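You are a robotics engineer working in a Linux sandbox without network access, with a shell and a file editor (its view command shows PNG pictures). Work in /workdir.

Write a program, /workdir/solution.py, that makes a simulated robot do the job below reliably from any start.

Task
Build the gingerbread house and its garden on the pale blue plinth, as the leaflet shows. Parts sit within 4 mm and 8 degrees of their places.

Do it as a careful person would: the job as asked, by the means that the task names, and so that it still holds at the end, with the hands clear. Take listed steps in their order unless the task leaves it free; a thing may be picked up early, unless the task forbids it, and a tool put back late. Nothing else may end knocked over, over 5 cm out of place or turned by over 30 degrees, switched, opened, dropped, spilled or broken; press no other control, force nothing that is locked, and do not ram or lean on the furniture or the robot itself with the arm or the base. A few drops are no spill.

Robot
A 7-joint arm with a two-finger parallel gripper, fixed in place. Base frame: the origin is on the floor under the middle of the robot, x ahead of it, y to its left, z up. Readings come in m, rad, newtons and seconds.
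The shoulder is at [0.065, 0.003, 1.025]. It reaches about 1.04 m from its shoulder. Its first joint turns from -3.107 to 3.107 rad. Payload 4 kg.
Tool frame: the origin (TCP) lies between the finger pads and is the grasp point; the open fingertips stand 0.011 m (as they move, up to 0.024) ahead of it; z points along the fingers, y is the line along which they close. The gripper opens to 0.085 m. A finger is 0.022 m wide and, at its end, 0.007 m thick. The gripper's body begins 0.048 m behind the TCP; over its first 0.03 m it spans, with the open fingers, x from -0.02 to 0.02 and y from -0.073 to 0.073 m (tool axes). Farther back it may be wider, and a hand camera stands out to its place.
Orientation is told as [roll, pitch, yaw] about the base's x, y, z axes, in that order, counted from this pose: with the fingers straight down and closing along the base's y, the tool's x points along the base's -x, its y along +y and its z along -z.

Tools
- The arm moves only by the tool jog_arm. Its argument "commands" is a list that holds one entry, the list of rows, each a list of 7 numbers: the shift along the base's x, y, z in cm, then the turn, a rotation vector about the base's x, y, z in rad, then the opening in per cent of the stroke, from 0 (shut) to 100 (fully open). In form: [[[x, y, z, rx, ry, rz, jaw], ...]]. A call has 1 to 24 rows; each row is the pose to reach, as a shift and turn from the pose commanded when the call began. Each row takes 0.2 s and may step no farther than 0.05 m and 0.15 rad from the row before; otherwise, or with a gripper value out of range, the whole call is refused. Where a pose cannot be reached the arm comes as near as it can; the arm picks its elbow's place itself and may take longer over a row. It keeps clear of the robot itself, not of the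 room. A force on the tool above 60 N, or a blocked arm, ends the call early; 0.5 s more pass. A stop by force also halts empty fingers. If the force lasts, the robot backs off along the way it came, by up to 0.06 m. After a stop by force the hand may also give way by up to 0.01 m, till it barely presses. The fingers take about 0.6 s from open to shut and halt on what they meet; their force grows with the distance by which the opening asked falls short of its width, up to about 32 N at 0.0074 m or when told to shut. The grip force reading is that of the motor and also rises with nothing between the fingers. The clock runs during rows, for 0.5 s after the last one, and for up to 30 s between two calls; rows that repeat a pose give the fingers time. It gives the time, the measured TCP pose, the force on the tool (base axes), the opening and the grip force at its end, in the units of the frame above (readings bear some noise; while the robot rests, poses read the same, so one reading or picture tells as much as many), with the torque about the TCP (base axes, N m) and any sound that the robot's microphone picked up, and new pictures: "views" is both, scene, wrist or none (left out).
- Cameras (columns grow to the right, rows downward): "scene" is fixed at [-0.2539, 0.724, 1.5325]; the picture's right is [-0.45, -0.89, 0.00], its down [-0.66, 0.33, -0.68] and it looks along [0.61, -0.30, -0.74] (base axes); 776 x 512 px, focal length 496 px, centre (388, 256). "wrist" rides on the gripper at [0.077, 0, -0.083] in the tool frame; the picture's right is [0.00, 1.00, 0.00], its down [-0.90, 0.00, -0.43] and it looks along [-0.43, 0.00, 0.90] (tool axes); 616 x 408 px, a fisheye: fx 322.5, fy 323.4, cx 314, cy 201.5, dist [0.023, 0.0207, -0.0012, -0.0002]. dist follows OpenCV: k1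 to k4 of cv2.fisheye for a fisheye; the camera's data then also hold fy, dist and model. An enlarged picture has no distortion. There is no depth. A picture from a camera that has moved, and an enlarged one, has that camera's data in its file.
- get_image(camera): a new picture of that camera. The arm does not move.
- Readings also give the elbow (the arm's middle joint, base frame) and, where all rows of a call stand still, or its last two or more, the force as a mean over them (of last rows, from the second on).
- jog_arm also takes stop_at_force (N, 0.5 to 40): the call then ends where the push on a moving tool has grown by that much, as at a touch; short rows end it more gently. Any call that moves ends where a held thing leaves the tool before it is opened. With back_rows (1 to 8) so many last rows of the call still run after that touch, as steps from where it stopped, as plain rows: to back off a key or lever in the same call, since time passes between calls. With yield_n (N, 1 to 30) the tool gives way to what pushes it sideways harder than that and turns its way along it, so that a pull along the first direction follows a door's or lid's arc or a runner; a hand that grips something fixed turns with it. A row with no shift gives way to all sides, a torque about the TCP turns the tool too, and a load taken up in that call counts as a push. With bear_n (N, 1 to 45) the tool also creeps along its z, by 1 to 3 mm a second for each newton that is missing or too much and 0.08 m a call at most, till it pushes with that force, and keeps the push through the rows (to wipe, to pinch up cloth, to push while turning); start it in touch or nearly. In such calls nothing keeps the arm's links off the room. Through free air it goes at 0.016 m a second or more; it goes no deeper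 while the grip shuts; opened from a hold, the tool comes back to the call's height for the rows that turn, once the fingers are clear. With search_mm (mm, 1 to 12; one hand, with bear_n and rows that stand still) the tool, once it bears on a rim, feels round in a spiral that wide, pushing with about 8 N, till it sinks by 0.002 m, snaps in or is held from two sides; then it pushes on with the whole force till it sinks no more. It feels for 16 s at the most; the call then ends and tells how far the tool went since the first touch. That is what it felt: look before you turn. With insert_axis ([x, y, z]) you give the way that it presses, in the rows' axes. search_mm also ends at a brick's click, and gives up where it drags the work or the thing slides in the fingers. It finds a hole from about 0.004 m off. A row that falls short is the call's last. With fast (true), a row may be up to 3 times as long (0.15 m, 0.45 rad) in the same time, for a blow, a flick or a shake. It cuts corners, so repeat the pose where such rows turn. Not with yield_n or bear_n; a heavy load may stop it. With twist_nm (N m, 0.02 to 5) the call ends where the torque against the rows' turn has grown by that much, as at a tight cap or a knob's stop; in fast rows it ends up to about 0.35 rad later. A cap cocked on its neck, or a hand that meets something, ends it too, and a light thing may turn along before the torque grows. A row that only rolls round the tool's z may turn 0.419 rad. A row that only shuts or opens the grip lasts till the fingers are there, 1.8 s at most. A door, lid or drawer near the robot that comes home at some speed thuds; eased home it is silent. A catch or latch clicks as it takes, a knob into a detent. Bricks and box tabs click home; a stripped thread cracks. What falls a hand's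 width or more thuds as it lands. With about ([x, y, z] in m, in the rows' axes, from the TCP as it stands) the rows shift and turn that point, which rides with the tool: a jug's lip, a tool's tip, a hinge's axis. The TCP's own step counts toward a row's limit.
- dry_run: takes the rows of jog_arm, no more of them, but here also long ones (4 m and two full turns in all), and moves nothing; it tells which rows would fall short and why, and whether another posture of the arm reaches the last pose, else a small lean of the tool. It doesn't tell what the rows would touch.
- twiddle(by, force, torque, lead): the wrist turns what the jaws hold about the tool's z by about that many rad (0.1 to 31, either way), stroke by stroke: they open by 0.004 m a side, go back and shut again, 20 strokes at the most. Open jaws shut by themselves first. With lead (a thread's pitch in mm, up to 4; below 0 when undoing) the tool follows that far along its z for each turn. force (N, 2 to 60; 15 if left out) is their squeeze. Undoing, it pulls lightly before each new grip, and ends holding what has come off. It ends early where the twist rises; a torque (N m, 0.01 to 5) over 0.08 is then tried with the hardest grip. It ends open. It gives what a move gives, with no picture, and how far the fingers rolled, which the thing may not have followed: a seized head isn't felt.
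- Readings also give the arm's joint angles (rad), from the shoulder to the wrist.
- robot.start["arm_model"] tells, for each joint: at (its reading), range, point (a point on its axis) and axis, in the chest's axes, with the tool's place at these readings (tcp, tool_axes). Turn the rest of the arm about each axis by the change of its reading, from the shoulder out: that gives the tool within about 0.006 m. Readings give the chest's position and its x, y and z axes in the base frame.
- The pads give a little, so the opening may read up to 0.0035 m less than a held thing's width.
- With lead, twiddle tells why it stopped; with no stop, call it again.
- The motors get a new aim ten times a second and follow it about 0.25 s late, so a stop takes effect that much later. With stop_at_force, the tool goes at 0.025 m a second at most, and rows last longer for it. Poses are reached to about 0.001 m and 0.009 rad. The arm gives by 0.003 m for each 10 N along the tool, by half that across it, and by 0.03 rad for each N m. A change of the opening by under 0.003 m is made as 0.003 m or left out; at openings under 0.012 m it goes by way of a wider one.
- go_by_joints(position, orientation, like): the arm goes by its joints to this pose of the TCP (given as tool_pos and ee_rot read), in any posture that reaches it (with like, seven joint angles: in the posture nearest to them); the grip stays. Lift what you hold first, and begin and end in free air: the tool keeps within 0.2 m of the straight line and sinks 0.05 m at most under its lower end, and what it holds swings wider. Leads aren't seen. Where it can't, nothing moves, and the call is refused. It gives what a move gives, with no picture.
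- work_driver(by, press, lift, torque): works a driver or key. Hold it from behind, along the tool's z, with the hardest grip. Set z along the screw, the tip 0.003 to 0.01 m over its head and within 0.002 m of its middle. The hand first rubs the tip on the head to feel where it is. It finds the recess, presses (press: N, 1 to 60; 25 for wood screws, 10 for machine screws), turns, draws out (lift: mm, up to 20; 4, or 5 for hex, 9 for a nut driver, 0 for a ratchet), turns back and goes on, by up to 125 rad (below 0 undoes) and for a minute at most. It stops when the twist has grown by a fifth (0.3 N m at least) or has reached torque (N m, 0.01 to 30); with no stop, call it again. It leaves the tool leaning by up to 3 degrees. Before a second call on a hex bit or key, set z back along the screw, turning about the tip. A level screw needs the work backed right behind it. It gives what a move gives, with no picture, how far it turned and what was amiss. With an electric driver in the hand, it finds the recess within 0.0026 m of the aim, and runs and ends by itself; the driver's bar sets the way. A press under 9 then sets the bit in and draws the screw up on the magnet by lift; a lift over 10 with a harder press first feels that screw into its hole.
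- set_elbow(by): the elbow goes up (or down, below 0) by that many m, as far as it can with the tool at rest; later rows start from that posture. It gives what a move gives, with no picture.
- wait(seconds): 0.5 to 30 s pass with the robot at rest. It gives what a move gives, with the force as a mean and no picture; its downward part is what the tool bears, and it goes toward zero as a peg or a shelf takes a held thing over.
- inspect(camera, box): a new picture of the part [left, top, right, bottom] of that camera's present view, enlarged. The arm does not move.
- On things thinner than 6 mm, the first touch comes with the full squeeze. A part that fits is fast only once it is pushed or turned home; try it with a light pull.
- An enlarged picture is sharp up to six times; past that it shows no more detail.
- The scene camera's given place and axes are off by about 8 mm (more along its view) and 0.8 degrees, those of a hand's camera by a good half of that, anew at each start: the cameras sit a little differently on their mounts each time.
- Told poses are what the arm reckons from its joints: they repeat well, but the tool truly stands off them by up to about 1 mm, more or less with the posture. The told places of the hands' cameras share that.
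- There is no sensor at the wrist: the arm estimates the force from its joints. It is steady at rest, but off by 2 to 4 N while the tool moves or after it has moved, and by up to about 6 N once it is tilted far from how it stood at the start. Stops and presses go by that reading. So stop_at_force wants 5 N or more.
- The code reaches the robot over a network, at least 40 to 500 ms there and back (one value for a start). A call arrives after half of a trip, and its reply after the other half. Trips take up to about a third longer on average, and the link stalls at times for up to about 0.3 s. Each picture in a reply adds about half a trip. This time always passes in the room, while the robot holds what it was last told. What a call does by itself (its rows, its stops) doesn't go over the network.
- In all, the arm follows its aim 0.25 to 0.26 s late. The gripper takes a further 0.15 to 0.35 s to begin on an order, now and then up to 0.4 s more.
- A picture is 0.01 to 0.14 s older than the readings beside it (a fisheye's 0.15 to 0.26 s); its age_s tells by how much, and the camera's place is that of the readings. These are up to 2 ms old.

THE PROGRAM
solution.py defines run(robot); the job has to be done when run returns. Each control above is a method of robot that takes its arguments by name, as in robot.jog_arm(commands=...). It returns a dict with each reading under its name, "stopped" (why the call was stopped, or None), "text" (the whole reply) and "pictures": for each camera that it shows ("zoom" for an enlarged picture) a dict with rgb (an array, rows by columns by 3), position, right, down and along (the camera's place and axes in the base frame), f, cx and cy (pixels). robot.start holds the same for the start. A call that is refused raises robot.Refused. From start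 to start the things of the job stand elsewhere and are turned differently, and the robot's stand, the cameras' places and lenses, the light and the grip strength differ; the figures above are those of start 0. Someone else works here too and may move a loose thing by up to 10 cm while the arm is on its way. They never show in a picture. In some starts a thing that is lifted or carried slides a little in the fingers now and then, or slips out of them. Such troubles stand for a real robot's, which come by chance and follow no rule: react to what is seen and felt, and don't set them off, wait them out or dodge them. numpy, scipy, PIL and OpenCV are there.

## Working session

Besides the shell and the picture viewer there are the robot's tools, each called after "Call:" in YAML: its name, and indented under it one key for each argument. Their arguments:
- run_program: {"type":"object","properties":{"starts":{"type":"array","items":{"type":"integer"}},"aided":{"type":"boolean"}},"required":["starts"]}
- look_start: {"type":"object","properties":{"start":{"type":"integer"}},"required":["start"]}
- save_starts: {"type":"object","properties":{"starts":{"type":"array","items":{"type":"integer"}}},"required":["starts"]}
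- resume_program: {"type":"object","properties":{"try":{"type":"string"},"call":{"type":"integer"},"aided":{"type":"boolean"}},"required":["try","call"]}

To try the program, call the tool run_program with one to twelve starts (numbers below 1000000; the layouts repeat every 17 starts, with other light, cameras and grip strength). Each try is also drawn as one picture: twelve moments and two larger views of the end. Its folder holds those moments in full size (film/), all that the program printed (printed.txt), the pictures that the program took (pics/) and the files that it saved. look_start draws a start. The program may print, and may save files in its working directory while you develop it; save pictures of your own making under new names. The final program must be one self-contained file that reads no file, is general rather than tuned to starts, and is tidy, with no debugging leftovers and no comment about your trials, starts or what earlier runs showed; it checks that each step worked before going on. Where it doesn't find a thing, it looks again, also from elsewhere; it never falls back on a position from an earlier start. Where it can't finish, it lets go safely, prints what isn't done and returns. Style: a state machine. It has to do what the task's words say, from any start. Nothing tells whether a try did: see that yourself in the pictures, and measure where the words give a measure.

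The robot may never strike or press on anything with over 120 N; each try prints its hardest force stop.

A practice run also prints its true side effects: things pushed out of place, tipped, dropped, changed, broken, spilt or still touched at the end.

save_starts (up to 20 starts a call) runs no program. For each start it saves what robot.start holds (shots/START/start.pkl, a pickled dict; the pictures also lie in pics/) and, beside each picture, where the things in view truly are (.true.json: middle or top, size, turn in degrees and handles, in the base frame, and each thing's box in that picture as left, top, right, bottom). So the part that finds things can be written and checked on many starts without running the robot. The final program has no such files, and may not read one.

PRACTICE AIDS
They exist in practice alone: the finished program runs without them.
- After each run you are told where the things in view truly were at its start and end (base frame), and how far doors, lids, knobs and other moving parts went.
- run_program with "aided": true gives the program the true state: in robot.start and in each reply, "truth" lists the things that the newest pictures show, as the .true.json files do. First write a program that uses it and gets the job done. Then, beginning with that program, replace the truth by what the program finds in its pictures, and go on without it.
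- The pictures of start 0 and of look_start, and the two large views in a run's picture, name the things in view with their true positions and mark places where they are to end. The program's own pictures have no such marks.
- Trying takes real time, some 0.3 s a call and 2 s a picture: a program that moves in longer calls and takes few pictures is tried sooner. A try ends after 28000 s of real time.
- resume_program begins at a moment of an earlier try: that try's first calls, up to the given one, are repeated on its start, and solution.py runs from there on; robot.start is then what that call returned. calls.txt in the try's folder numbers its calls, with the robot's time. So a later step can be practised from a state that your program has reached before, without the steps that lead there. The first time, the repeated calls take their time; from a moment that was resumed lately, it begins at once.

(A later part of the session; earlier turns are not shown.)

```bash
cd /workdir && cat src/c_vision.py src/e_arm.py
```

```text
# ---------------------------------------------------------------------------------------------------- vision

# Each colour's mean and deviation in redness, blueness and brightness, relative to the plinth's blue.
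PALETTE = {
    "blue": ((0.0, 0.01, -0.1), (0.03, 0.06, 0.25)), "socket": ((-0.11, 0.2, -1.0), (0.06, 0.1, 0.3)),
    "wood": ((0.165, -0.44, -0.35), (0.025, 0.045, 0.3)),
    "ginger": ((0.35, -0.49, -1.08), (0.045, 0.11, 0.4)), "chocolate": ((0.29, -0.21, -1.4), (0.045, 0.07, 0.27)),
    "wafer": ((0.16, -0.66, -0.45), (0.03, 0.09, 0.3)), "icing": ((0.15, -0.22, -0.05), (0.04, 0.08, 0.3)),
    "fir": ((-0.63, -0.7, -0.9), (0.16, 0.2, 0.42)), "lime": ((-0.43, -0.96, -0.45), (0.09, 0.17, 0.33)),
    "crimson": ((0.85, 0.13, -1.55), (0.2, 0.12, 0.45)),
    "red": ((0.94, -0.15, -1.4), (0.12, 0.12, 0.5)), "yellow": ((0.01, -1.05, -0.25), (0.06, 0.18, 0.35)),
    "orange": ((0.32, -0.41, -0.38), (0.04, 0.08, 0.25)), "purple": ((0.31, 0.18, -0.45), (0.07, 0.14, 0.35)),
}
BACKGROUND = {"blue", "wood"}
TO_FEATURES = np.array([[1, 0, 0], [-1.23, -1.15, 1], [0.3, 1, 0]], np.float32)


def likeness(logs, colour):
    """How sure it is, from 0 to 1, that balanced logarithms of red, green and blue show a colour of the palette."""
    features = logs @ TO_FEATURES

    def density(name):
        mean, deviation = np.array(PALETTE[name], np.float32)
        return np.exp(-0.5 * (((features - mean) / deviation) ** 2).sum(-1)) / deviation.prod()

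    own = density(colour)
    return own / (own + sum(density(name) for name in BACKGROUND - {colour}) + 3)


class View:
    """A picture with its camera's pose (x right, y down, z along the view)."""

    def __init__(self, picture):
        self.rgb = np.asarray(picture["rgb"])
        axes = np.array([picture["right"], picture["down"], picture["along"]], float).T
        self.pose = frame(picture["position"], Rotation.from_matrix(axes).as_matrix())
        self.focal = np.array([picture["f"], picture.get("fy", picture["f"])], float)
        self.centre = np.array([picture["cx"], picture["cy"]], float) - 0.5
        self.fisheye = picture.get("dist") if picture.get("model") == "fisheye" else None
        self.size = np.array(self.rgb.shape[1::-1])
        self.white = None
        self.blockers = []

    @property
    def eye(self):
        return self.pose[:3, 3]

    def logs(self):
        return np.log(cv2.GaussianBlur(self.rgb.astype(np.float32), (0, 0), 0.7) + 8)

    def project(self, points):
        local = (np.asarray(points) - self.eye) @ self.pose[:3, :3]
        if self.fisheye is None:
            return self.centre + self.focal * local[..., :2] / np.maximum(local[..., 2:], 1e-3)
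        radius = np.linalg.norm(local[..., :2], axis=-1, keepdims=True) + 1e-12
        angle = np.arctan2(radius, local[..., 2:])
        bent = angle * (1 + sum(k * angle ** (2 * i + 2) for i, k in enumerate(self.fisheye)))
        return self.centre + self.focal * local[..., :2] * bent / radius

    def inside(self, pixels, margin=2):
        return ((pixels >= margin) & (pixels <= self.size - 1 - margin)).all(-1)

    def sample(self, image, pixels):
        """Values of an image of this view at a two-dimensional array of pixels."""
        return cv2.remap(image, pixels.astype(np.float32), None, cv2.INTER_LINEAR, borderMode=cv2.BORDER_REPLICATE)

    def free_of(self, bodies):
        """An image that is 1 wherever none of the bodies, and no part of the robot, is in the picture."""
        image = np.ones(self.rgb.shape[:2], np.float32)
        for body in [*bodies, *self.blockers]:
            for hull in body.shape.hulls:
                corners = placed(body.pose, hull.points[hull.vertices])
                corners = corners[(corners - self.eye) @ self.pose[:3, 2] > 0.02]
                if len(corners) > 2:
                    cv2.fillConvexPoly(image, cv2.convexHull(self.project(corners).astype(np.int32)), 0)
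        return cv2.erode(image, np.ones((5, 5), np.uint8))

    def sees(self, points, bodies):
        seen = self.inside(self.project(points))
        for body in [*bodies, *self.blockers]:
            if seen.any():
                seen[seen] = ~body.hides(points[seen], self.eye)
        return seen

    def likeness(self, pixels, colour):
        return likeness(self.sample(self.logs, pixels) - self.white, colour)

    def flattened(self, image, plane, xs, ys):
        """An image of this view redrawn on a grid in the x-y plane of a pose, and which cells lie in the picture."""
        grid = np.stack([*np.meshgrid(xs, ys), np.zeros((len(ys), len(xs)))], -1)
        pixels = self.project(placed(plane, grid))
        return self.sample(image, pixels), self.inside(pixels)


class Trace:
    """How strongly a picture shows an edge at each distance from where a body's edges are expected."""

    def __init__(self, view, body, others, reach):
        points, tangents, first, second, outward, lengths, colours = body.shape.edges
        rays = unit(placed(inverse(body.pose), view.eye) - points)
        facing = np.c_[(first * rays).sum(1), (second * rays).sum(1)]
        bend = (first * second).sum(1)
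        rim, mark = (facing[:, 0] > 0) != (facing[:, 1] > 0), bend > 0.9999
        keep = rim | (facing.min(1) > 0.25) & (mark | (bend < 0.85))
        keep[keep] = view.sees(placed(body.pose, points[keep]), [body, *others])
        across = np.cross(tangents, rays)
        lengths = lengths * np.linalg.norm(across, axis=1)
        across = unit(across) * np.sign((across * outward).sum(1))[:, None]
        inset = body.shape.rounding * np.where(rim[:, None], 1.414 * outward - across, 0.414 * outward)
        self.view, self.points = view, (points - inset * ~mark[:, None])[keep]
        self.weights = (lengths * np.where(rim, 1.0, np.where(mark, 0.7, 0.3)))[keep]
        if not keep.any():
            return
        world = placed(body.pose, self.points)
        self.pixels = view.project(world)
        along, aside = (view.project(placed(body.pose, self.points + 0.1 * MM * way[keep])) - self.pixels
                        for way in (tangents, across))
        self.normals = unit(along)[:, ::-1] * [-1, 1]
        self.normals *= np.sign((self.normals * aside).sum(1))[:, None]
        self.scale = view.focal[0] / np.linalg.norm(world.mean(0) - view.eye)
        self.span = int(np.clip(reach * self.scale, 4, 90)) + 3
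        lines = self.pixels[:, None] + self.normals[:, None] * np.arange(-self.span, self.span + 1)[:, None]
        taps = [lines + along[:, None] * k for k in (-6, 0, 6)]
        slope = gaussian_filter1d(sum(view.sample(view.logs, tap) for tap in taps) / 3, 0.9, axis=1, order=1)
        self.contrast = np.linalg.norm(slope, axis=2) * view.inside(lines)
        self.response = self.contrast ** 2 / (self.contrast ** 2 + 0.04 ** 2)
        bounding = np.where(rim | mark, colours[:len(keep)], "")[keep]
        for colour in set(bounding) & set(PALETTE) if view.white is not None else ():
            rows, gap = bounding == colour, max(2, round(0.5 * MM * self.scale))
            match = np.pad(view.likeness(lines[rows], colour), ((0, 0), (gap, gap)), "edge")
            self.response[rows] *= 0.25 + 0.75 * match[:, :-2 * gap] * (1 - 0.6 * match[:, 2 * gap:])

    def offsets(self, pose):
        """How many pixels each edge sample lies outward of where it was traced, with the body at this pose."""
        return ((self.view.project(placed(pose, self.points)) - self.pixels) * self.normals).sum(1)

    def peaks(self, offsets):
        """Offset and strength of the edge that lies nearest to each of these offsets."""
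        cells, rows = np.arange(1 - self.span, self.span), np.arange(len(offsets))
        before, here, after = self.contrast[:, :-2], self.contrast[:, 1:-1], self.contrast[:, 2:]
        slack = 1.0 + 0.3 * MM * self.scale
        merit = (self.response[:, 1:-1] * ((here >= before) & (here > after))
                 * np.exp(-0.5 * ((cells - offsets[:, None]) / slack) ** 2))
        best = merit.argmax(1)
        before, here, after = before[rows, best], here[rows, best], after[rows, best]
        return cells[best] + 0.5 * (after - before) / np.maximum(2 * here - before - after, 1e-6), merit[rows, best]


Fit = collections.namedtuple("Fit", "pose quality seen doubt")


def spread(x, y, z, roll, pitch, yaw):
    """Standard deviations of a pose, from millimetres and degrees."""
    return np.r_[np.array([x, y, z]) * MM, np.array([roll, pitch, yaw]) * DEG]


def fit(body, views, prior, others=(), pivot=None):
    """Fits a body's edges to pictures.

    The body may have moved, along and about the axes of `pivot`, by the standard deviations `prior`.  The result
    holds the pose, the share of the edges that were found, their length and the standard deviations that remain.
    """
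    pivot = body.pose if pivot is None else pivot
    local, rng = inverse(pivot) @ body.pose, np.random.default_rng(0)
    lever = np.linalg.norm(placed(local, body.shape.corners), axis=1).max()
    change, width = np.zeros(6), 1.0

    def pose_at(amounts):
        return pivot @ motion(amounts * prior) @ local

    for stage in range(3):
        reach = 3 * width * (prior[:3].max() + lever * prior[3:].max())
        traces = [Trace(view, Body(body.shape, pose_at(change)), others, reach) for view in views]
        traces = [trace for trace in traces if len(trace.points) > 3]
        if not traces:
            return Fit(body.pose, 0.0, 0.0, prior)
        rates = [np.column_stack([trace.offsets(pose_at(change + step)) for step in np.eye(6) * 0.01]) / 0.01
                 for trace in traces]
        if stage < 2:
            change = change + best_shift(traces, rates, change, width, rng)
        width *= 0.3
    for _ in range(5):
        information, pull, found = np.eye(6), -change, 0.0
        for trace, rate in zip(traces, rates):
            offsets = trace.offsets(pose_at(change))
            peaks, strength = trace.peaks(offsets)
            weights = trace.weights / (10 * MM) * strength ** 2 / (0.4 ** 2 + (0.15 * MM * trace.scale) ** 2)
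            information += rate.T @ (rate * weights[:, None])
            pull = pull + rate.T @ (weights * (peaks - offsets))
            found += trace.weights @ strength
        change = change + np.linalg.solve(information, pull)
    seen = sum(trace.weights.sum() for trace in traces)
    return Fit(pose_at(change), found / seen, seen, prior * np.sqrt(np.diag(np.linalg.inv(information))))


def best_shift(traces, rates, change, width, rng):
    """The further change of pose that lays the edges best on the traces, by sampling ever more narrowly."""
    total = sum(trace.weights.sum() for trace in traces)

    def ranked(trials, blur):
        scores = -0.5 * ((change + trials) ** 2).sum(1) / 100
        for trace, rate in zip(traces, rates):
            offsets = trials @ rate.T
            response = gaussian_filter1d(trace.response, max(0.7, blur * np.median(offsets.std(0))), axis=1)
            response[:, [0, -1]] = 0
            cells = np.clip(np.rint(offsets).astype(int) + trace.span, 0, 2 * trace.span)
            scores += response[np.arange(len(rate)), cells] @ trace.weights / total
        return trials[np.argsort(-scores)]

    best, covariance = np.zeros(6), np.eye(6) * (1.4 * width) ** 2
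    for count in (1500, 600, 400, 300, 300, 200, 200):
        elite = ranked(np.vstack([best, rng.multivariate_normal(best, covariance, count)]), 0.12)[:25]
        best, covariance = elite[0], 0.8 * np.cov(elite.T) + 0.12 * covariance
    lines = np.vstack([np.eye(6), np.linalg.svd(np.vstack(rates), full_matrices=False)[2]])
    for _ in range(2):
        best = ranked(best + np.vstack([lines * step for step in np.linspace(-4, 4, 65) * width]), 0)[0]
    return best


def agreement(body, views, others, shifts=np.zeros((1, 3))):
    """How well, from 0 to 1, a body's visible skin has the right colours in the pictures, for each of some shifts."""
    points, normals, colours = (column[::len(column) // 150 + 1] for column in body.shape.skin)
    points, normals = placed(body.pose, points), normals @ body.pose[:3, :3].T
    right, total = collections.defaultdict(float), collections.defaultdict(float)
    for view in views:
        facing = (unit(view.eye - points) * normals).sum(1)
        seen = facing > 0.3
        seen[seen] = view.sees(points[seen], [body, *others])
        for colour in set(colours[seen]) & set(PALETTE):
            rows = seen & (colours == colour)
            right[colour] += view.likeness(view.project(points[rows] + shifts[:, None]), colour) @ facing[rows]
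            total[colour] += facing[rows].sum()
    if not total:
        return np.zeros(len(shifts))
    return np.exp(sum(total[c] * np.log(right[c] / total[c] + 0.01) for c in total) / sum(total.values()))


def find_plinth(view, shoulder, yaws):
    """The best fit of the plinth anywhere in a picture, starting from its pattern of pale blue and dark slots."""
    cell, half = 5 * MM, 42
    pattern = np.zeros((8 * half + 1,) * 2, np.float32)
    for outline, value in [(rectangle(0, 0, 210, 280), 1)] + [(mark[1], 0) for mark in PLINTH.marks]:
        cv2.fillConvexPoly(pattern, np.rint(outline * MM / cell * 4 + 4 * half).astype(np.int32), value)
    pattern = cv2.resize(pattern, (2 * half + 1,) * 2, interpolation=cv2.INTER_AREA)
    rim = cv2.dilate(pattern, np.ones((9, 9), np.uint8))
    colours = view.rgb.astype(np.float32)
    blueness = np.minimum(colours[..., 2] - 0.6 * colours[..., 0], colours[..., 0] - 20)
    steps, best = np.arange(-1.0, 1.0, cell), (-1.0, None)
    planes = [frame(shoulder - UP * depth) for depth in np.arange(0.16, 0.42, 0.03)]
    maps = [view.flattened(blueness, plane, steps, steps) for plane in planes]
    for yaw in yaws:
        rotate = cv2.getRotationMatrix2D((half, half), -yaw, 1)
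        template, mask = (cv2.warpAffine(image, rotate, pattern.shape) for image in (pattern, rim))
        template = mask * (template - (template * mask).sum() / mask.sum())
        for plane, (image, valid) in zip(planes, maps):
            scores = cv2.matchTemplate(image * valid, template, cv2.TM_CCORR) / np.abs(template).sum()
            _, score, _, (column, row) = cv2.minMaxLoc(scores)
            if score > best[0]:
                best = score, plane @ frame([steps[column + half], steps[row + half], 0], turn(UP * yaw * DEG))
    ray = unit(best[1][:3, 3] - view.eye)
    fits = [fit(Body(PLINTH, shifted(best[1], ray * depth)), [view], spread(6, 6, 12, 0.7, 0.7, 2))
            for depth in np.arange(-0.06, 0.2, 0.025)]
    return max(fits, key=lambda result: result.quality)


def calibrate(tools, views, plinths, mount):
    """The wrist camera's error on its mount and the plinth's pose that agree best with the plinth's fits."""
    points = box(105, 140, (0, 0)) * MM
    seen = [placed(inverse(view.pose) @ plinth, points) for view, plinth in zip(views, plinths)]
    level = frame(plinths[0][:3, 3], turn(UP * math.atan2(plinths[0][1, 0], plinths[0][0, 0])))
    prior = np.r_[spread(5, 5, 7, 0.6, 0.6, 0.6), spread(50, 50, 50, 0.1, 0.1, 10)]

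    def misses(amounts):
        error, change = (motion(six) for six in (amounts * prior).reshape(2, 6))
        gaps = [placed(tool @ mount @ error, corners) - placed(level @ change, points)
                for tool, corners in zip(tools, seen)]
        return np.r_[np.ravel(gaps) / (0.7 * MM), amounts]

    result = least_squares(misses, np.zeros(12), loss="soft_l1", f_scale=2.0)
    error, change = (motion(six) for six in (result.x * prior).reshape(2, 6))
    return error, level @ change, 0.7 * MM * np.sqrt(np.mean(result.fun[:-12] ** 2))


# ---------------------------------------------------------------------------------------------------- the arm

DOWN = np.diag([-1.0, 1.0, -1.0])
UPPER_ARM, FOREARM, WRIST = 0.4208, 0.3144, 0.3095
STROKE = 85.0
ARM_LINKS = [Shape([(lathed([(60, -60), (60, length / MM + 60)], 8), "white")]) for length in (UPPER_ARM, FOREARM)]


class Stopped(Exception):
    """A move ended before its goal."""


class Arm:
    """Moves the tool and keeps its commanded pose (`aim`) beside the latest readings."""

    def __init__(self, robot):
        self.robot = robot
        model = robot.start["arm_model"]
        self.ranges = np.array(model["range"])
        self.shoulder = np.array(robot.start["chest position"]) + [*model["point"][0][:2], model["point"][1][2]]
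        self._read(robot.start)
        self.aim, self.opening, self.arrivals = self.pose, STROKE, 0

    def _read(self, reply):
        self.pose = frame(reply["tool_pos"], Rotation.from_euler("xyz", reply["ee_rot"]).as_matrix() @ DOWN)
        self.joints, self.elbow = np.array(reply["joint angles"]), np.array(reply["elbow"])
        self.force = np.array(reply["contact_force"])
        self.width, self.squeeze = reply["gripper_width"] / MM, reply["grip_force"]
        if reply["stopped"]:
            self.aim, self.arrivals = self.pose, 0
            raise Stopped(reply["stopped"])

    def joints_for(self, pose):
        """Joint angles that reach a pose with the elbow at its highest."""
        reach = pose[:3, 3] - WRIST * pose[:3, 2] - self.shoulder
        bend = math.acos(np.clip((reach @ reach - UPPER_ARM ** 2 - FOREARM ** 2) / (2 * UPPER_ARM * FOREARM), -1, 1))
        heading = math.atan2(reach[1], reach[0])
        lift = (math.atan2(math.hypot(*reach[:2]), reach[2])
                - math.atan2(FOREARM * math.sin(bend), UPPER_ARM + FOREARM * math.cos(bend)))
        rest = (turn(UP * heading) @ turn(Y_AXIS * (lift + bend))).T @ pose[:3, :3]
        roll, flex = -math.atan2(rest[1, 2], rest[0, 2]), math.acos(np.clip(rest[2, 2], -1, 1))
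        spin = math.pi - math.atan2(rest[2, 1], -rest[2, 0])
        if abs(roll) > 1.9:
            roll, flex, spin = wrapped(roll + math.pi), -flex, spin + math.pi
        return np.array([heading, lift, 0, bend, roll, flex, wrapped(spin)])

    def slack(self, pose):
        """How far, in rad, the joints stay from their limits and the elbow from being straight, at a pose."""
        joints = self.joints_for(pose)
        return min((joints - self.ranges[:, 0]).min(), (self.ranges[:, 1] - joints).min(), joints[3] - 0.2)

    def course(self, start, goal):
        """Poses on the straight line to a goal, turning the way round that the joints allow."""
        first, last = self.joints_for(start), self.joints_for(goal)
        first, last = (np.array([j[0], j[1] + j[3], j[5] * math.sin(j[4]), j[5] * math.cos(j[4]), j[4] + j[6]])
                       for j in (first, last))
        twist = self.joints[4] + self.joints[6]
        first[4] = twist + wrapped(first[4] - twist)
        count = 1 + int(max(np.linalg.norm(goal[:3, 3] - start[:3, 3]) / 0.02, np.abs(last - first).max() / 0.15))
        poses = []
        for share in np.linspace(0, 1, count + 1)[1:]:
            heading, dip, *flex, twist = first + share * (last - first)
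            rotation = turn(UP * heading) @ turn(Y_AXIS * dip) @ turn([*flex, 0]) @ turn(UP * (math.pi - twist))
            poses.append(frame(start[:3, 3] + share * (goal[:3, 3] - start[:3, 3]), rotation))
        return poses

    def links(self):
        """The upper arm and the forearm where they now are."""
        ends = [self.shoulder, self.elbow, placed(self.pose, -WRIST * UP)]
        return [Body(link, frame(start, turn(turn_between(UP, end - start))))
                for link, start, end in zip(ARM_LINKS, ends, ends[1:])]

    def _jog(self, poses, **options):
        rows = [[*(pose[:3, 3] - self.aim[:3, 3]) * 100, *turn_of(pose[:3, :3] @ self.aim[:3, :3].T),
                 100 * self.opening / STROKE] for pose in poses]
        self._read(self.robot.jog_arm(commands=[np.array(rows).tolist()], **options))
        self.aim = poses[-1]

    def follow(self, poses, speed=0.18, **options):
        """Goes through the poses, starting and stopping softly; tells whether the tool got to the last one."""
        poses = [self.aim, *poses]
        rows_to = np.cumsum([0] + [max(np.linalg.norm(b[:3, 3] - a[:3, 3]) / (0.2 * speed),
                                       np.linalg.norm(turn_of(b[:3, :3] @ a[:3, :3].T)) / 0.11, 1e-6)
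                                   for a, b in zip(poses, poses[1:])])
        positions = interp1d(rows_to, [pose[:3, 3] for pose in poses], axis=0)
        rotations = Slerp(rows_to, Rotation.from_matrix([pose[:3, :3] for pose in poses]))
        stops = np.linspace(0, rows_to[-1], math.ceil(rows_to[-1] / 20) + 1)
        for begin, end in zip(stops, stops[1:]):
            steps = np.r_[0.35, 0.7, np.ones(max(0, math.ceil(end - begin - 2.1))), 0.7, 0.35]
            marks = np.minimum(begin + np.cumsum(steps) / steps.sum() * (end - begin), rows_to[-1])
            self._jog([frame(positions(mark), rotations(mark).as_matrix()) for mark in marks], **options)
            miss = motion_of(inverse(self.aim) @ self.pose)
            if np.linalg.norm(miss[:3]) > 3 * MM or np.linalg.norm(miss[3:]) > 0.025:
                self.aim, self.arrivals = self.pose, 0
                return False
            if not options:
                self.arrivals += 1
                self.aim = self.aim @ motion(miss * max(0.08, 1 / (self.arrivals + 1)))
        return True

    def move(self, *poses, speed=0.12, **options):
        """Goes through the poses in straight lines."""
        if not self.follow(poses, speed, **options) and not self.follow(poses[-1:], speed / 2, **options):
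            raise Stopped("the arm fell short of its goal")

    def travel(self, goal):
        """Goes a long way through free air, and keeps the elbow up."""
        for _ in range(4):
            arrived = self.follow(self.course(self.aim, goal))
            if abs(self.joints[2]) > 0.25 or not arrived:
                self._read(self.robot.set_elbow(by=0.4))
            if arrived:
                return
        self.swing(goal)

    def swing(self, goal):
        """Goes by the joints, into the posture with the elbow at its highest."""
        angles = Rotation.from_matrix(goal[:3, :3] @ DOWN).as_euler("xyz")
        self._read(self.robot.go_by_joints(position=goal[:3, 3].tolist(), orientation=angles.tolist(),
                                           like=self.joints_for(goal).tolist()))
        self.aim = goal

    def grip(self, opening):
        """Drives the fingers to an opening in mm."""
        self.opening = opening
        self._jog([self.aim] * 3)

    def rest(self):
        """Lets the arm settle, so that the next picture shows it where the readings say."""
        self._jog([self.aim])


class Cameras:
    """Takes pictures and corrects them for how each camera truly sits and renders colours."""

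    def __init__(self, robot, arm):
        self.robot, self.arm = robot, arm
        self.lenses = {name: View(picture) for name, picture in robot.start["pictures"].items()}
        self.mount = inverse(arm.pose) @ self.lenses["wrist"].pose
        self.errors = {name: np.eye(4) for name in self.lenses}
        self.whites = dict.fromkeys(self.lenses)

    def _view(self, camera, picture):
        view, opening = View(picture), round(self.arm.width)
        view.pose, view.white = view.pose @ self.errors[camera], self.whites[camera]
        view.blockers = [Body(hand(opening, camera == "scene"), self.arm.pose)]
        view.blockers += self.arm.links() if camera == "scene" else []
        return view

    def whole(self, camera):
        return self._view(camera, self.robot.get_image(camera=camera)["pictures"][camera])

    def close_up(self, camera, points, least=90):
        """An enlarged picture that holds the points, or the whole picture if they lie outside it."""
        lens = self.lenses[camera]
        if camera == "wrist":
            lens.pose = self.arm.pose @ self.mount
        pixels = lens.project(placed(lens.pose @ inverse(lens.pose @ self.errors[camera]), points))
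        low, high = np.maximum(pixels.min(0), 0), np.minimum(pixels.max(0), lens.size)
        if (high - low).min() <= 0:
            return self.whole(camera)
        half = np.minimum(max((high - low).max() * 0.55, least / 2), lens.size / 2)
        middle = np.clip((low + high) / 2, half, lens.size - half)
        corners = [int(value) for value in (*middle - half, *middle + half)]
        return self._view(camera, self.robot.inspect(camera=camera, box=corners)["pictures"]["zoom"])

    def tool_for(self, target, distance, heading, tilt, above=0.12):
        """The tool's pose from which the wrist camera sees a target `above` rad over the middle of its picture.

        It looks from a distance, toward a heading and tilted from straight down by an angle.
        """
        level = turn(UP * heading)
        sight = level @ [math.sin(tilt), 0, -math.cos(tilt)]
        rotation = level @ turn(-Y_AXIS * (tilt + above)) @ np.array([[0, 1, 0], [1, 0, 0], [0, 0, -1.0]])
        return frame(target - distance * sight, rotation) @ inverse(self.mount)
```

```bash
cd /workdir && cat src/f_parts.py src/h_plan.py
```

```text
# ---------------------------------------------------------------------------------------------------- the parts

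Grasp = collections.namedtuple("Grasp", "pose width squeeze cost")
Kind = collections.namedtuple("Kind", "shape colour grasps twins rests stages")
TAB_STAGES = (TAB_DEPTH + 4, TAB_DEPTH - 5, 0)


def grasps(width, squeeze, heights, leans=(0,), across=0, offsets=(0,), cost=0.0):
    """Ways to hold a part that is `width` mm wide, with the jaws driven to `squeeze` mm.

    The fingertips reach down to one of the heights, best the first, and the tool leans in the plane of its pads.
    """
    return [Grasp(at(yaw=across) @ at(x=offset, z=height, pitch=lean) @ at(yaw=side, roll=180)
                  @ at(z=-fingertip(width)), width, squeeze,
                  cost + (lean / 30) ** 2 + abs(height - heights[0]) / 5 + abs(offset) / 25)
            for height, lean, offset, side in itertools.product(
                heights, {sign * lean for lean in leans for sign in (1, -1)}, offsets, (0, 180))]


def spins(count):
    return [at(yaw=360 * k / count) for k in range(count)]


def plate_kind(shape, colour, heights, twins=1, stages=TAB_STAGES, offsets=(0,)):
    """Plates break in a hard grip, so the jaws only just close on them."""
    holds = grasps(PLATE, 6.15, heights, (0, 12, 22, 32, 42), offsets=offsets)
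    return Kind(shape, colour, holds, spins(twins), [at(roll=90)], stages)


def gumdrop_kind(shape, colour):
    holds = grasps(18, 16, (12,), (0, 12)) + grasps(18, 16, (14,), (22,)) + grasps(18, 16, (10.5,), (35, 48, 56))
    return Kind(shape, colour, holds, spins(24), [at(), at(pitch=90)], (GUMDROP_DEPTH + 4, GUMDROP_DEPTH - 6))


GUMDROP_DEPTH = 13.0
WALLS = plate_kind(WALL, "ginger", (29, 35), 2, offsets=(0, 8, -8, 16, -16))
DARK_TREES = plate_kind(DARK_TREE, "fir", (26, 30), 2)
LIGHT_TREES = plate_kind(LIGHT_TREE, "lime", (51.5, 54), 2, (54, 43, 18, 0))
FENCES = plate_kind(FENCE, "wafer", (6, 10), 2)
CANDIES = Kind(CANDY, "icing", grasps(10, 8.5, (24,), (0, 15, 30, 48)), spins(24), [at(pitch=90)], TAB_STAGES)
PANELS = Kind(PANEL, "ginger", [grasp for across in (0, 45, 90, 135) for grasp in grasps(18, 16, (7.5,), across=across)],
              spins(2), [at()], (10, 0))
ROLLS = Kind(ROLL, "wafer", grasps(14, 10.5, (-3.5,), (0, 12), offsets=(0, 10, -10, 20, -20, 30, -30)), spins(2), [at()], (10, 0))
CHIMNEYS = Kind(CHIMNEY, "chocolate", grasps(22, 20.7, (20.5, 24), (0, 15, 45))
                + grasps(36, 34.7, (20.5, 16), (0, 15, 45), 90, cost=0.3), spins(2),
                [at(), at(roll=90), at(pitch=90), at(roll=180)], (23, 0))


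class Part:
    """One part of the house: where the kit offers it and where it belongs, in the kit's frame, and where it is."""

    def __init__(self, name, kind, goal, home=None):
        self.name, self.kind, self.shape, self.goal, self.home = name, kind, kind.shape, goal, home
        self.pose, self.held, self.done = None, None, False

    @property
    def body(self):
        return Body(self.shape, self.pose)


def parts_in_order():
    """The parts in the order of the leaflet's steps."""
    def racked(x, y):
        return at(x, y, -1, -90)

    def roof(side):
        return at(30, 0, RIDGE_Z, roll=-side * ROOF_SLOPE) @ at(y=side * 33.8)

    return [
        Part("door gable", plate_kind(DOOR_GABLE, "ginger", (63,)), at(-16, 0, 0, -90), racked(55, 235)),
        Part("window gable", plate_kind(WINDOW_GABLE, "ginger", (63,)), at(76, 0, 0, -90), racked(100, 235)),
        Part("right wall", WALLS, at(30, -46.5), racked(55, 360)),
        Part("left wall", WALLS, at(30, 46.5), racked(100, 360)),
        Part("left roof panel", PANELS, roof(1)),
        Part("right roof panel", PANELS, roof(-1)),
        Part("ridge roll", ROLLS, at(30, 0, 99)),
        Part("chimney", CHIMNEYS, at(62, 0, 89, 90)),
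        Part("right dark tree half", DARK_TREES, at(40, -106, 0, -90), racked(10, 285)),
        Part("left dark tree half", DARK_TREES, at(40, 106, 0, -90), racked(10, 370)),
        Part("left light tree half", LIGHT_TREES, at(40, 106), at(-120, -200, MAT_Z, -90)),
        Part("right light tree half", LIGHT_TREES, at(40, -106), at(-120, -285, MAT_Z, -90)),
        Part("door", plate_kind(DOOR, "crimson", (16, 20), 2, offsets=(0, 5, -5)), at(-40, -18), racked(10, 200)),
        Part("figure", plate_kind(FIGURE, "ginger", (28, 33)), at(-40, 75, 0, -90), racked(-35, 200)),
        Part("orange gumdrop", gumdrop_kind(ORANGE_GUMDROP, "orange"), at(-42, -70, -GUMDROP_DEPTH)),
        Part("purple gumdrop", gumdrop_kind(PURPLE_GUMDROP, "purple"), at(-42, -108, -GUMDROP_DEPTH)),
        Part("right candy stick", CANDIES, at(-86, -30), racked(-110, 330)),
        Part("left candy stick", CANDIES, at(-86, 30), racked(-110, 380)),
        Part("right fence", FENCES, at(-86, -75, 0, -90), racked(-35, 285)),
        Part("left fence", FENCES, at(-86, 75, 0, -90), racked(-35, 370))]


# The table, the mat, the rack, the candy sticks' stand, the light trees' stands and the roll's cradle.
FIXTURES = [Shape([(corners, "wood") for corners in pieces]) for pieces in (
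    [box((-400, 500), 900, (-60, TABLE_Z))], [box((-170, 130), 420, (TABLE_Z, MAT_Z))],
    [box((-55, 120), (165, 410), (MAT_Z, -1))], [box((-130, -90), (310, 400), (MAT_Z, -1))],
    [box(x, y, (MAT_Z, z)) + [-120, place, 0] for place in (-200, -285) for x, y, z in ((12, 3.5, 8), (10, 21, -11))],
    [box(2.5, 2.5, (MAT_Z, -12)) + [x, y, 0] for x in (-65, -45) for y in (-195, -275)])]


class Bench:
    """What is known of the kit on the table."""

    def __init__(self, kit):
        self.kit, self.parts = kit, parts_in_order()
        self.plinth = Body(PLINTH, kit)
        self.fixtures = [self.plinth] + [Body(shape, kit) for shape in FIXTURES]
        for part in self.parts:
            part.pose = None if part.home is None else kit @ part.home

    def point(self, x, y, z):
        return placed(self.kit, np.array([x, y, z]) * MM)

    def part_bodies(self, but=None):
        return [part.body for part in self.parts if part is not but and part.pose is not None]

    def bodies(self, but=None):
        return self.fixtures + self.part_bodies(but)

    def leaflet(self, behind=()):
        """The space that is left to the leaflet, which leans back behind the mat and behind the given points."""
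        foot = max([130, *(placed(inverse(self.kit), point)[0] / MM + 12 for point in behind)])
        return Body(LEAFLET_SPACE, self.kit @ at(foot, 0, TABLE_Z))

    def ground(self, point):
        """The point on the plinth, the rack, the mat or the table that lies under or over a point."""
        x, y, _ = placed(inverse(self.kit), point)
        shapes = [body.shape for body in self.fixtures[:5]]
        top = max([TABLE_Z * MM] + [shape.high[2] for shape in shapes
                                    if (shape.low[:2] < (x, y)).all() and (shape.high[:2] > (x, y)).all()])
        return placed(self.kit, [x, y, top])

    def sightings(self, part, views, around=None, count=5):
        """The places where the pictures best agree on a patch of the part's colour, over the table or near a point."""
        cell, others = 4 * MM, self.part_bodies(part)
        xs, ys = np.arange(-0.25, 0.28, cell), np.arange(-0.64, 0.64, cell)
        if around is not None:
            xs, ys = (np.arange(-0.16, 0.16, cell) + middle for middle in placed(inverse(self.kit), around)[:2])
        plane, votes, voters = self.kit @ at(z=-7), 0.0, 0.5
        for view in views:
            logs, inside = view.flattened(view.logs, plane, xs, ys)
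            free = inside * view.flattened(view.free_of(others), plane, xs, ys)[0]
            votes, voters = votes + free * likeness(logs - view.white, part.kind.colour), voters + free
        size, grid = np.sort(part.shape.high - part.shape.low), np.stack(np.meshgrid(xs, ys), -1)
        chart = cv2.GaussianBlur(votes / voters, (0, 0), 0.25 * size[1] / cell)
        for _ in range(count):
            strength, place = chart.max(), grid.reshape(-1, 2)[chart.argmax()]
            if strength < 0.06:
                return
            for _ in range(6):
                patch = np.linalg.norm(grid - place, axis=2) < part.shape.radius + 2 * cell
                place = np.average(grid[patch], 0, np.maximum(chart[patch] - 0.4 * strength, 1e-9))
            chart[patch | (chart == strength)] = 0
            yield self.ground(placed(plane, [*place, 0]))

    def resting_fit(self, part, views, place):
        """The best fit of the part at rest near a place, in any of the ways that it can lie, and its merit."""
        others, shape = self.bodies(part), part.shape
        views = [view for view in views if view.sees(place[None] + 10 * MM * UP, others)[0]]
        views = sorted(views, key=lambda view: np.linalg.norm(view.eye - place) / view.focal[0])[:5]
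        steps = np.linspace(-1, 1, 5) * max(7 * MM, 0.2 * shape.radius)
        shifts = np.array(list(itertools.product(steps, steps, [0])))
        best = 0.0, None
        for rest in part.kind.rests if views else ():
            middle, lowest = placed(rest, shape.middle), placed(rest, shape.corners)[:, 2].min()
            poses = [frame(place) @ spin @ frame([-middle[0], -middle[1], -lowest]) @ rest for spin in spins(24)]
            scores = np.array([agreement(Body(shape, pose), views, (), shifts) for pose in poses])
            for spin in np.argsort(-scores.max(1))[:3]:
                start = Body(shape, shifted(poses[spin], shifts[scores[spin].argmax()]))
                result = self.refit(start, views, others, 3.5)
                merit = result.quality * agreement(Body(shape, result.pose), views, others)[0]
                if merit > best[0]:
                    best = merit, result.pose
        return best

    @staticmethod
    def refit(body, views, others, mm):
        """Fits a part that rests on the table, and may lie so many mm from where it is thought to be."""
        prior = spread(mm, mm, min(mm, 2), 3.5, 3.5, 2 * mm)
        result = fit(body, views, prior, others, frame(body.middle))
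        return result._replace(pose=levelled(body.shape, result.pose))

    def locate(self, part, views, around=None):
        """Finds a part in the pictures; tells whether it did."""
        merit, pose = max([(0.0, None)] + [self.resting_fit(part, views, place)
                                           for place in self.sightings(part, views, around)], key=lambda pair: pair[0])
        part.pose = pose if merit > 0.3 else None
        return part.pose is not None


# ---------------------------------------------------------------------------------------------------- planning

ROOMY, TIGHT = 8 * MM, 0.6 * MM
Pick = collections.namedtuple("Pick", "cost tool opening")
Place = collections.namedtuple("Place", "cost goal route retreat opening")
Plan = collections.namedtuple("Plan", "cost grasp pick place stages final")


def crowding(movers, bodies):
    """A cost that grows as the movers come near the bodies, and is prohibitive where they touch."""
    distances = gaps(movers, bodies, ROOMY)
    return 3 * ((1 - distances / ROOMY) ** 2).sum() + 100 * (distances.min() < TIGHT)


def cheapest(options, bound=100.0):
    """The cheapest outcome under a bound; each option is a least cost and a function that works out the rest."""
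    best = None
    for least, work_out in sorted(options, key=lambda option: option[0]):
        if least >= bound:
            break
        outcome = work_out(least)
        if outcome is not None and outcome.cost < bound:
            best, bound = outcome, outcome.cost
    return best


class Planner:
    """Chooses grasps, ways and viewpoints that the arm reaches and that keep the hand off everything else."""

    def __init__(self, arm, cameras, bench):
        self.arm, self.cameras, self.bench = arm, cameras, bench

    def strain(self, tool):
        """A cost that grows as the joints come near their limits, at a pose and over it."""
        slack = min(self.arm.slack(tool), self.arm.slack(shifted(tool, 0.08 * UP)))
        return 100 if slack < 0.08 else 6 * max(0.0, 0.45 - slack)

    def pick(self, part, grasp, bound):
        """The best way to come down on a part with a grasp."""
        bodies = self.bench.bodies(part) + [self.bench.leaflet(placed(part.pose, part.shape.corners))]

        def work_out(tool, opening, least):
            hands = [Body(hand(opening), shifted(tool, height * MM * UP)) for height in (0, 15, 35, 60)]
            return Pick(least + crowding(hands, bodies), tool, opening)

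        tools = [part.pose @ twin @ grasp.pose for twin in part.kind.twins]
        return cheapest([(self.strain(tool) + 30 * tool[2, 1] ** 2 + extra,
                          functools.partial(work_out, tool, round(grasp.width + play)))
                         for tool in tools for play, extra in ((13, 0), (7, 0.5))], bound)

    def routes(self, goal, height):
        """Ways for a part to get over its goal: straight, from the front, or twisted between its neighbours."""
        entry, front = goal @ at(z=height), -45 * MM * self.bench.kit[:3, 0]
        return [(0.0, [entry @ at(z=25), entry]),
                (0.8, [shifted(entry, front + 20 * MM * UP), shifted(entry, front), entry]),
                *[(0.8, [entry @ at(z=60, yaw=twist), entry @ at(yaw=twist), entry]) for twist in (25, -25)]]

    def place(self, part, grasp, goal, stages, bound):
        """The best way to bring a part to a goal with a grasp, and to leave it there."""
        bodies = self.bench.bodies(part) + [self.bench.leaflet()]
        opening = round(grasp.width + 9)

        def bring(goal, route, least):
            poses = [*route[:-1], *[shifted(route[0], rise * MM * UP) for rise in (25, 50)]]
            hands = [Body(hand(round(grasp.width)), pose @ grasp.pose) for pose in route + poses[-2:]]
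            unseen = 1 - self.visible(part, route[-1], route[-1] @ grasp.pose)
            cost = crowding(hands, bodies) + crowding([Body(part.shape, pose) for pose in poses], bodies)
            return Place(least + cost + 3 * unseen, goal, route, None, opening)

        def leave(place, retreat, least):
            tool = place.goal @ at(z=stages[-1]) @ grasp.pose
            hands = [Body(hand(opening), shifted(tool, retreat * share + rise * MM * UP))
                     for share, rise in ((0, 0), (0.3, 0), (0.6, 0), (1, 0), (1, 25), (1, 50))]
            return place._replace(cost=least + crowding(hands, bodies), retreat=retreat)

        def work_out(goal, least):
            tool = goal @ at(z=stages[-1]) @ grasp.pose
            if gaps([Body(hand(opening), tool)], bodies, ROOMY).min() < TIGHT:
                return None
            place = cheapest([(least + extra + self.strain(route[0] @ grasp.pose) / 2, functools.partial(bring, goal, route))
                              for extra, route in self.routes(goal, stages[0])], bound)
            ways = [goal[:3, 2], -tool[:3, 2], -self.bench.kit[:3, 0]]
            return place and cheapest([(place.cost + 0.1 * rank, functools.partial(leave, place, way * 45 * MM))
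                                       for rank, way in enumerate(ways) if abs(way @ tool[:3, 1]) < 0.05], bound)

        goals = [goal @ twin for twin in part.kind.twins]
        return cheapest([(self.strain(goal @ grasp.pose), functools.partial(work_out, goal)) for goal in goals], bound)

    def visible(self, part, pose, tool):
        """The share of a part at a pose that the rest of the kit leaves open to the wrist camera."""
        points = placed(pose, part.shape.cloud[::len(part.shape.cloud) // 40 + 1])
        eye = (tool @ self.cameras.mount)[:3, 3]
        return 1 - np.any([body.hides(points, eye) for body in self.bench.part_bodies(part)], 0).mean()

    def transfer(self, part, goal, stages, final):
        """The best plan for taking a part to a goal, or None."""
        def work_out(grasp, least):
            pick = self.pick(part, grasp, 100 - least)
            place = pick and self.place(part, grasp, goal, stages, 100 - least - pick.cost)
            return place and Plan(least + pick.cost + place.cost, grasp, pick, place, stages, final)

        return cheapest([(grasp.cost, functools.partial(work_out, grasp)) for grasp in part.kind.grasps])

    def plan(self, part):
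        """A plan that takes a part to its place or, failing that, sets it down handier on a free spot of the mat."""
        plan = self.transfer(part, self.bench.kit @ part.goal, part.kind.stages, True)
        spots = [self.bench.point(x, y, MAT_Z) for x, y in ((30, -260), (30, -360), (-138, 90), (-138, -90), (-115, 230))]
        spot = max(spots, key=lambda point: min(0.09, *(np.linalg.norm(body.middle - point) - body.shape.radius
                                                        for body in self.bench.part_bodies(part))))
        for rest in part.kind.rests:
            if plan is None and abs(rest[2, :3] @ part.pose[2, :3]) < 0.8:
                lowest = placed(rest, part.shape.corners)[:, 2].min()
                plan = self.transfer(part, frame(spot - lowest * UP, self.bench.kit[:3, :3]) @ rest, (12, 0), False)
        return plan

    def viewpoints(self, target, distance, count, part=None):
        """Tool poses from which the wrist camera sees a point from well different directions."""
        bodies, options = self.bench.bodies(), []
        for heading, tilt in itertools.product(np.arange(0, 360, 20) * DEG, (0.1, 0.35, 0.6, 0.8)):
            tool = self.cameras.tool_for(target, distance, heading, tilt)
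            if self.arm.slack(tool) > 0.15:
                options.append((abs(tilt - 0.4), unit(target - (tool @ self.cameras.mount)[:3, 3]), tool))
        Viewpoint = collections.namedtuple("Viewpoint", "cost sight tool")

        def work_out(sight, tool, least):
            room = gaps([Body(hand(round(self.arm.opening)), tool)], [*bodies, self.bench.leaflet([target])], 0.02)
            unseen = 0 if part is None else 1 - self.visible(part, part.pose, tool)
            return Viewpoint(least + 4 * unseen + 100 * (room.min() < 0.02), sight, tool)

        chosen, joints = [], self.arm.joints
        for _ in range(count):
            best = cheapest([(cost + 0.15 * np.abs(self.arm.joints_for(tool) - joints).max()
                              + sum(4 * max(0.0, 0.65 - np.linalg.norm(sight - other.sight)) for other in chosen),
                              functools.partial(work_out, sight, tool)) for cost, sight, tool in options])
            if best is not None:
                chosen.append(best)
                joints = self.arm.joints_for(best.tool)
        return [viewpoint.tool for viewpoint in chosen]

    def level_for(self, goal, carried):
        """The lowest height at which the hand, with what it carries, gets from where it is to over a goal."""
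        start, bodies = self.arm.aim, self.bench.bodies(carried)
        shapes = [(hand(round(self.arm.opening)), np.eye(4))]
        if carried is not None:
            shapes.append((carried.shape, carried.held))
        lowest = max(start[2, 3], goal[2, 3])
        for level in lowest + np.arange(0, 0.2, 0.01):
            ends = [shifted(end, (level - end[2, 3]) * UP) for end in (start, goal)]
            movers = (([Body(shape, tool @ offset) for shape, offset in shapes]) for tool in self.arm.course(*ends)[:-1])
            if all(gaps(mover, bodies, 0.014).min() >= 0.014 for mover in movers):
                break
        return level
```

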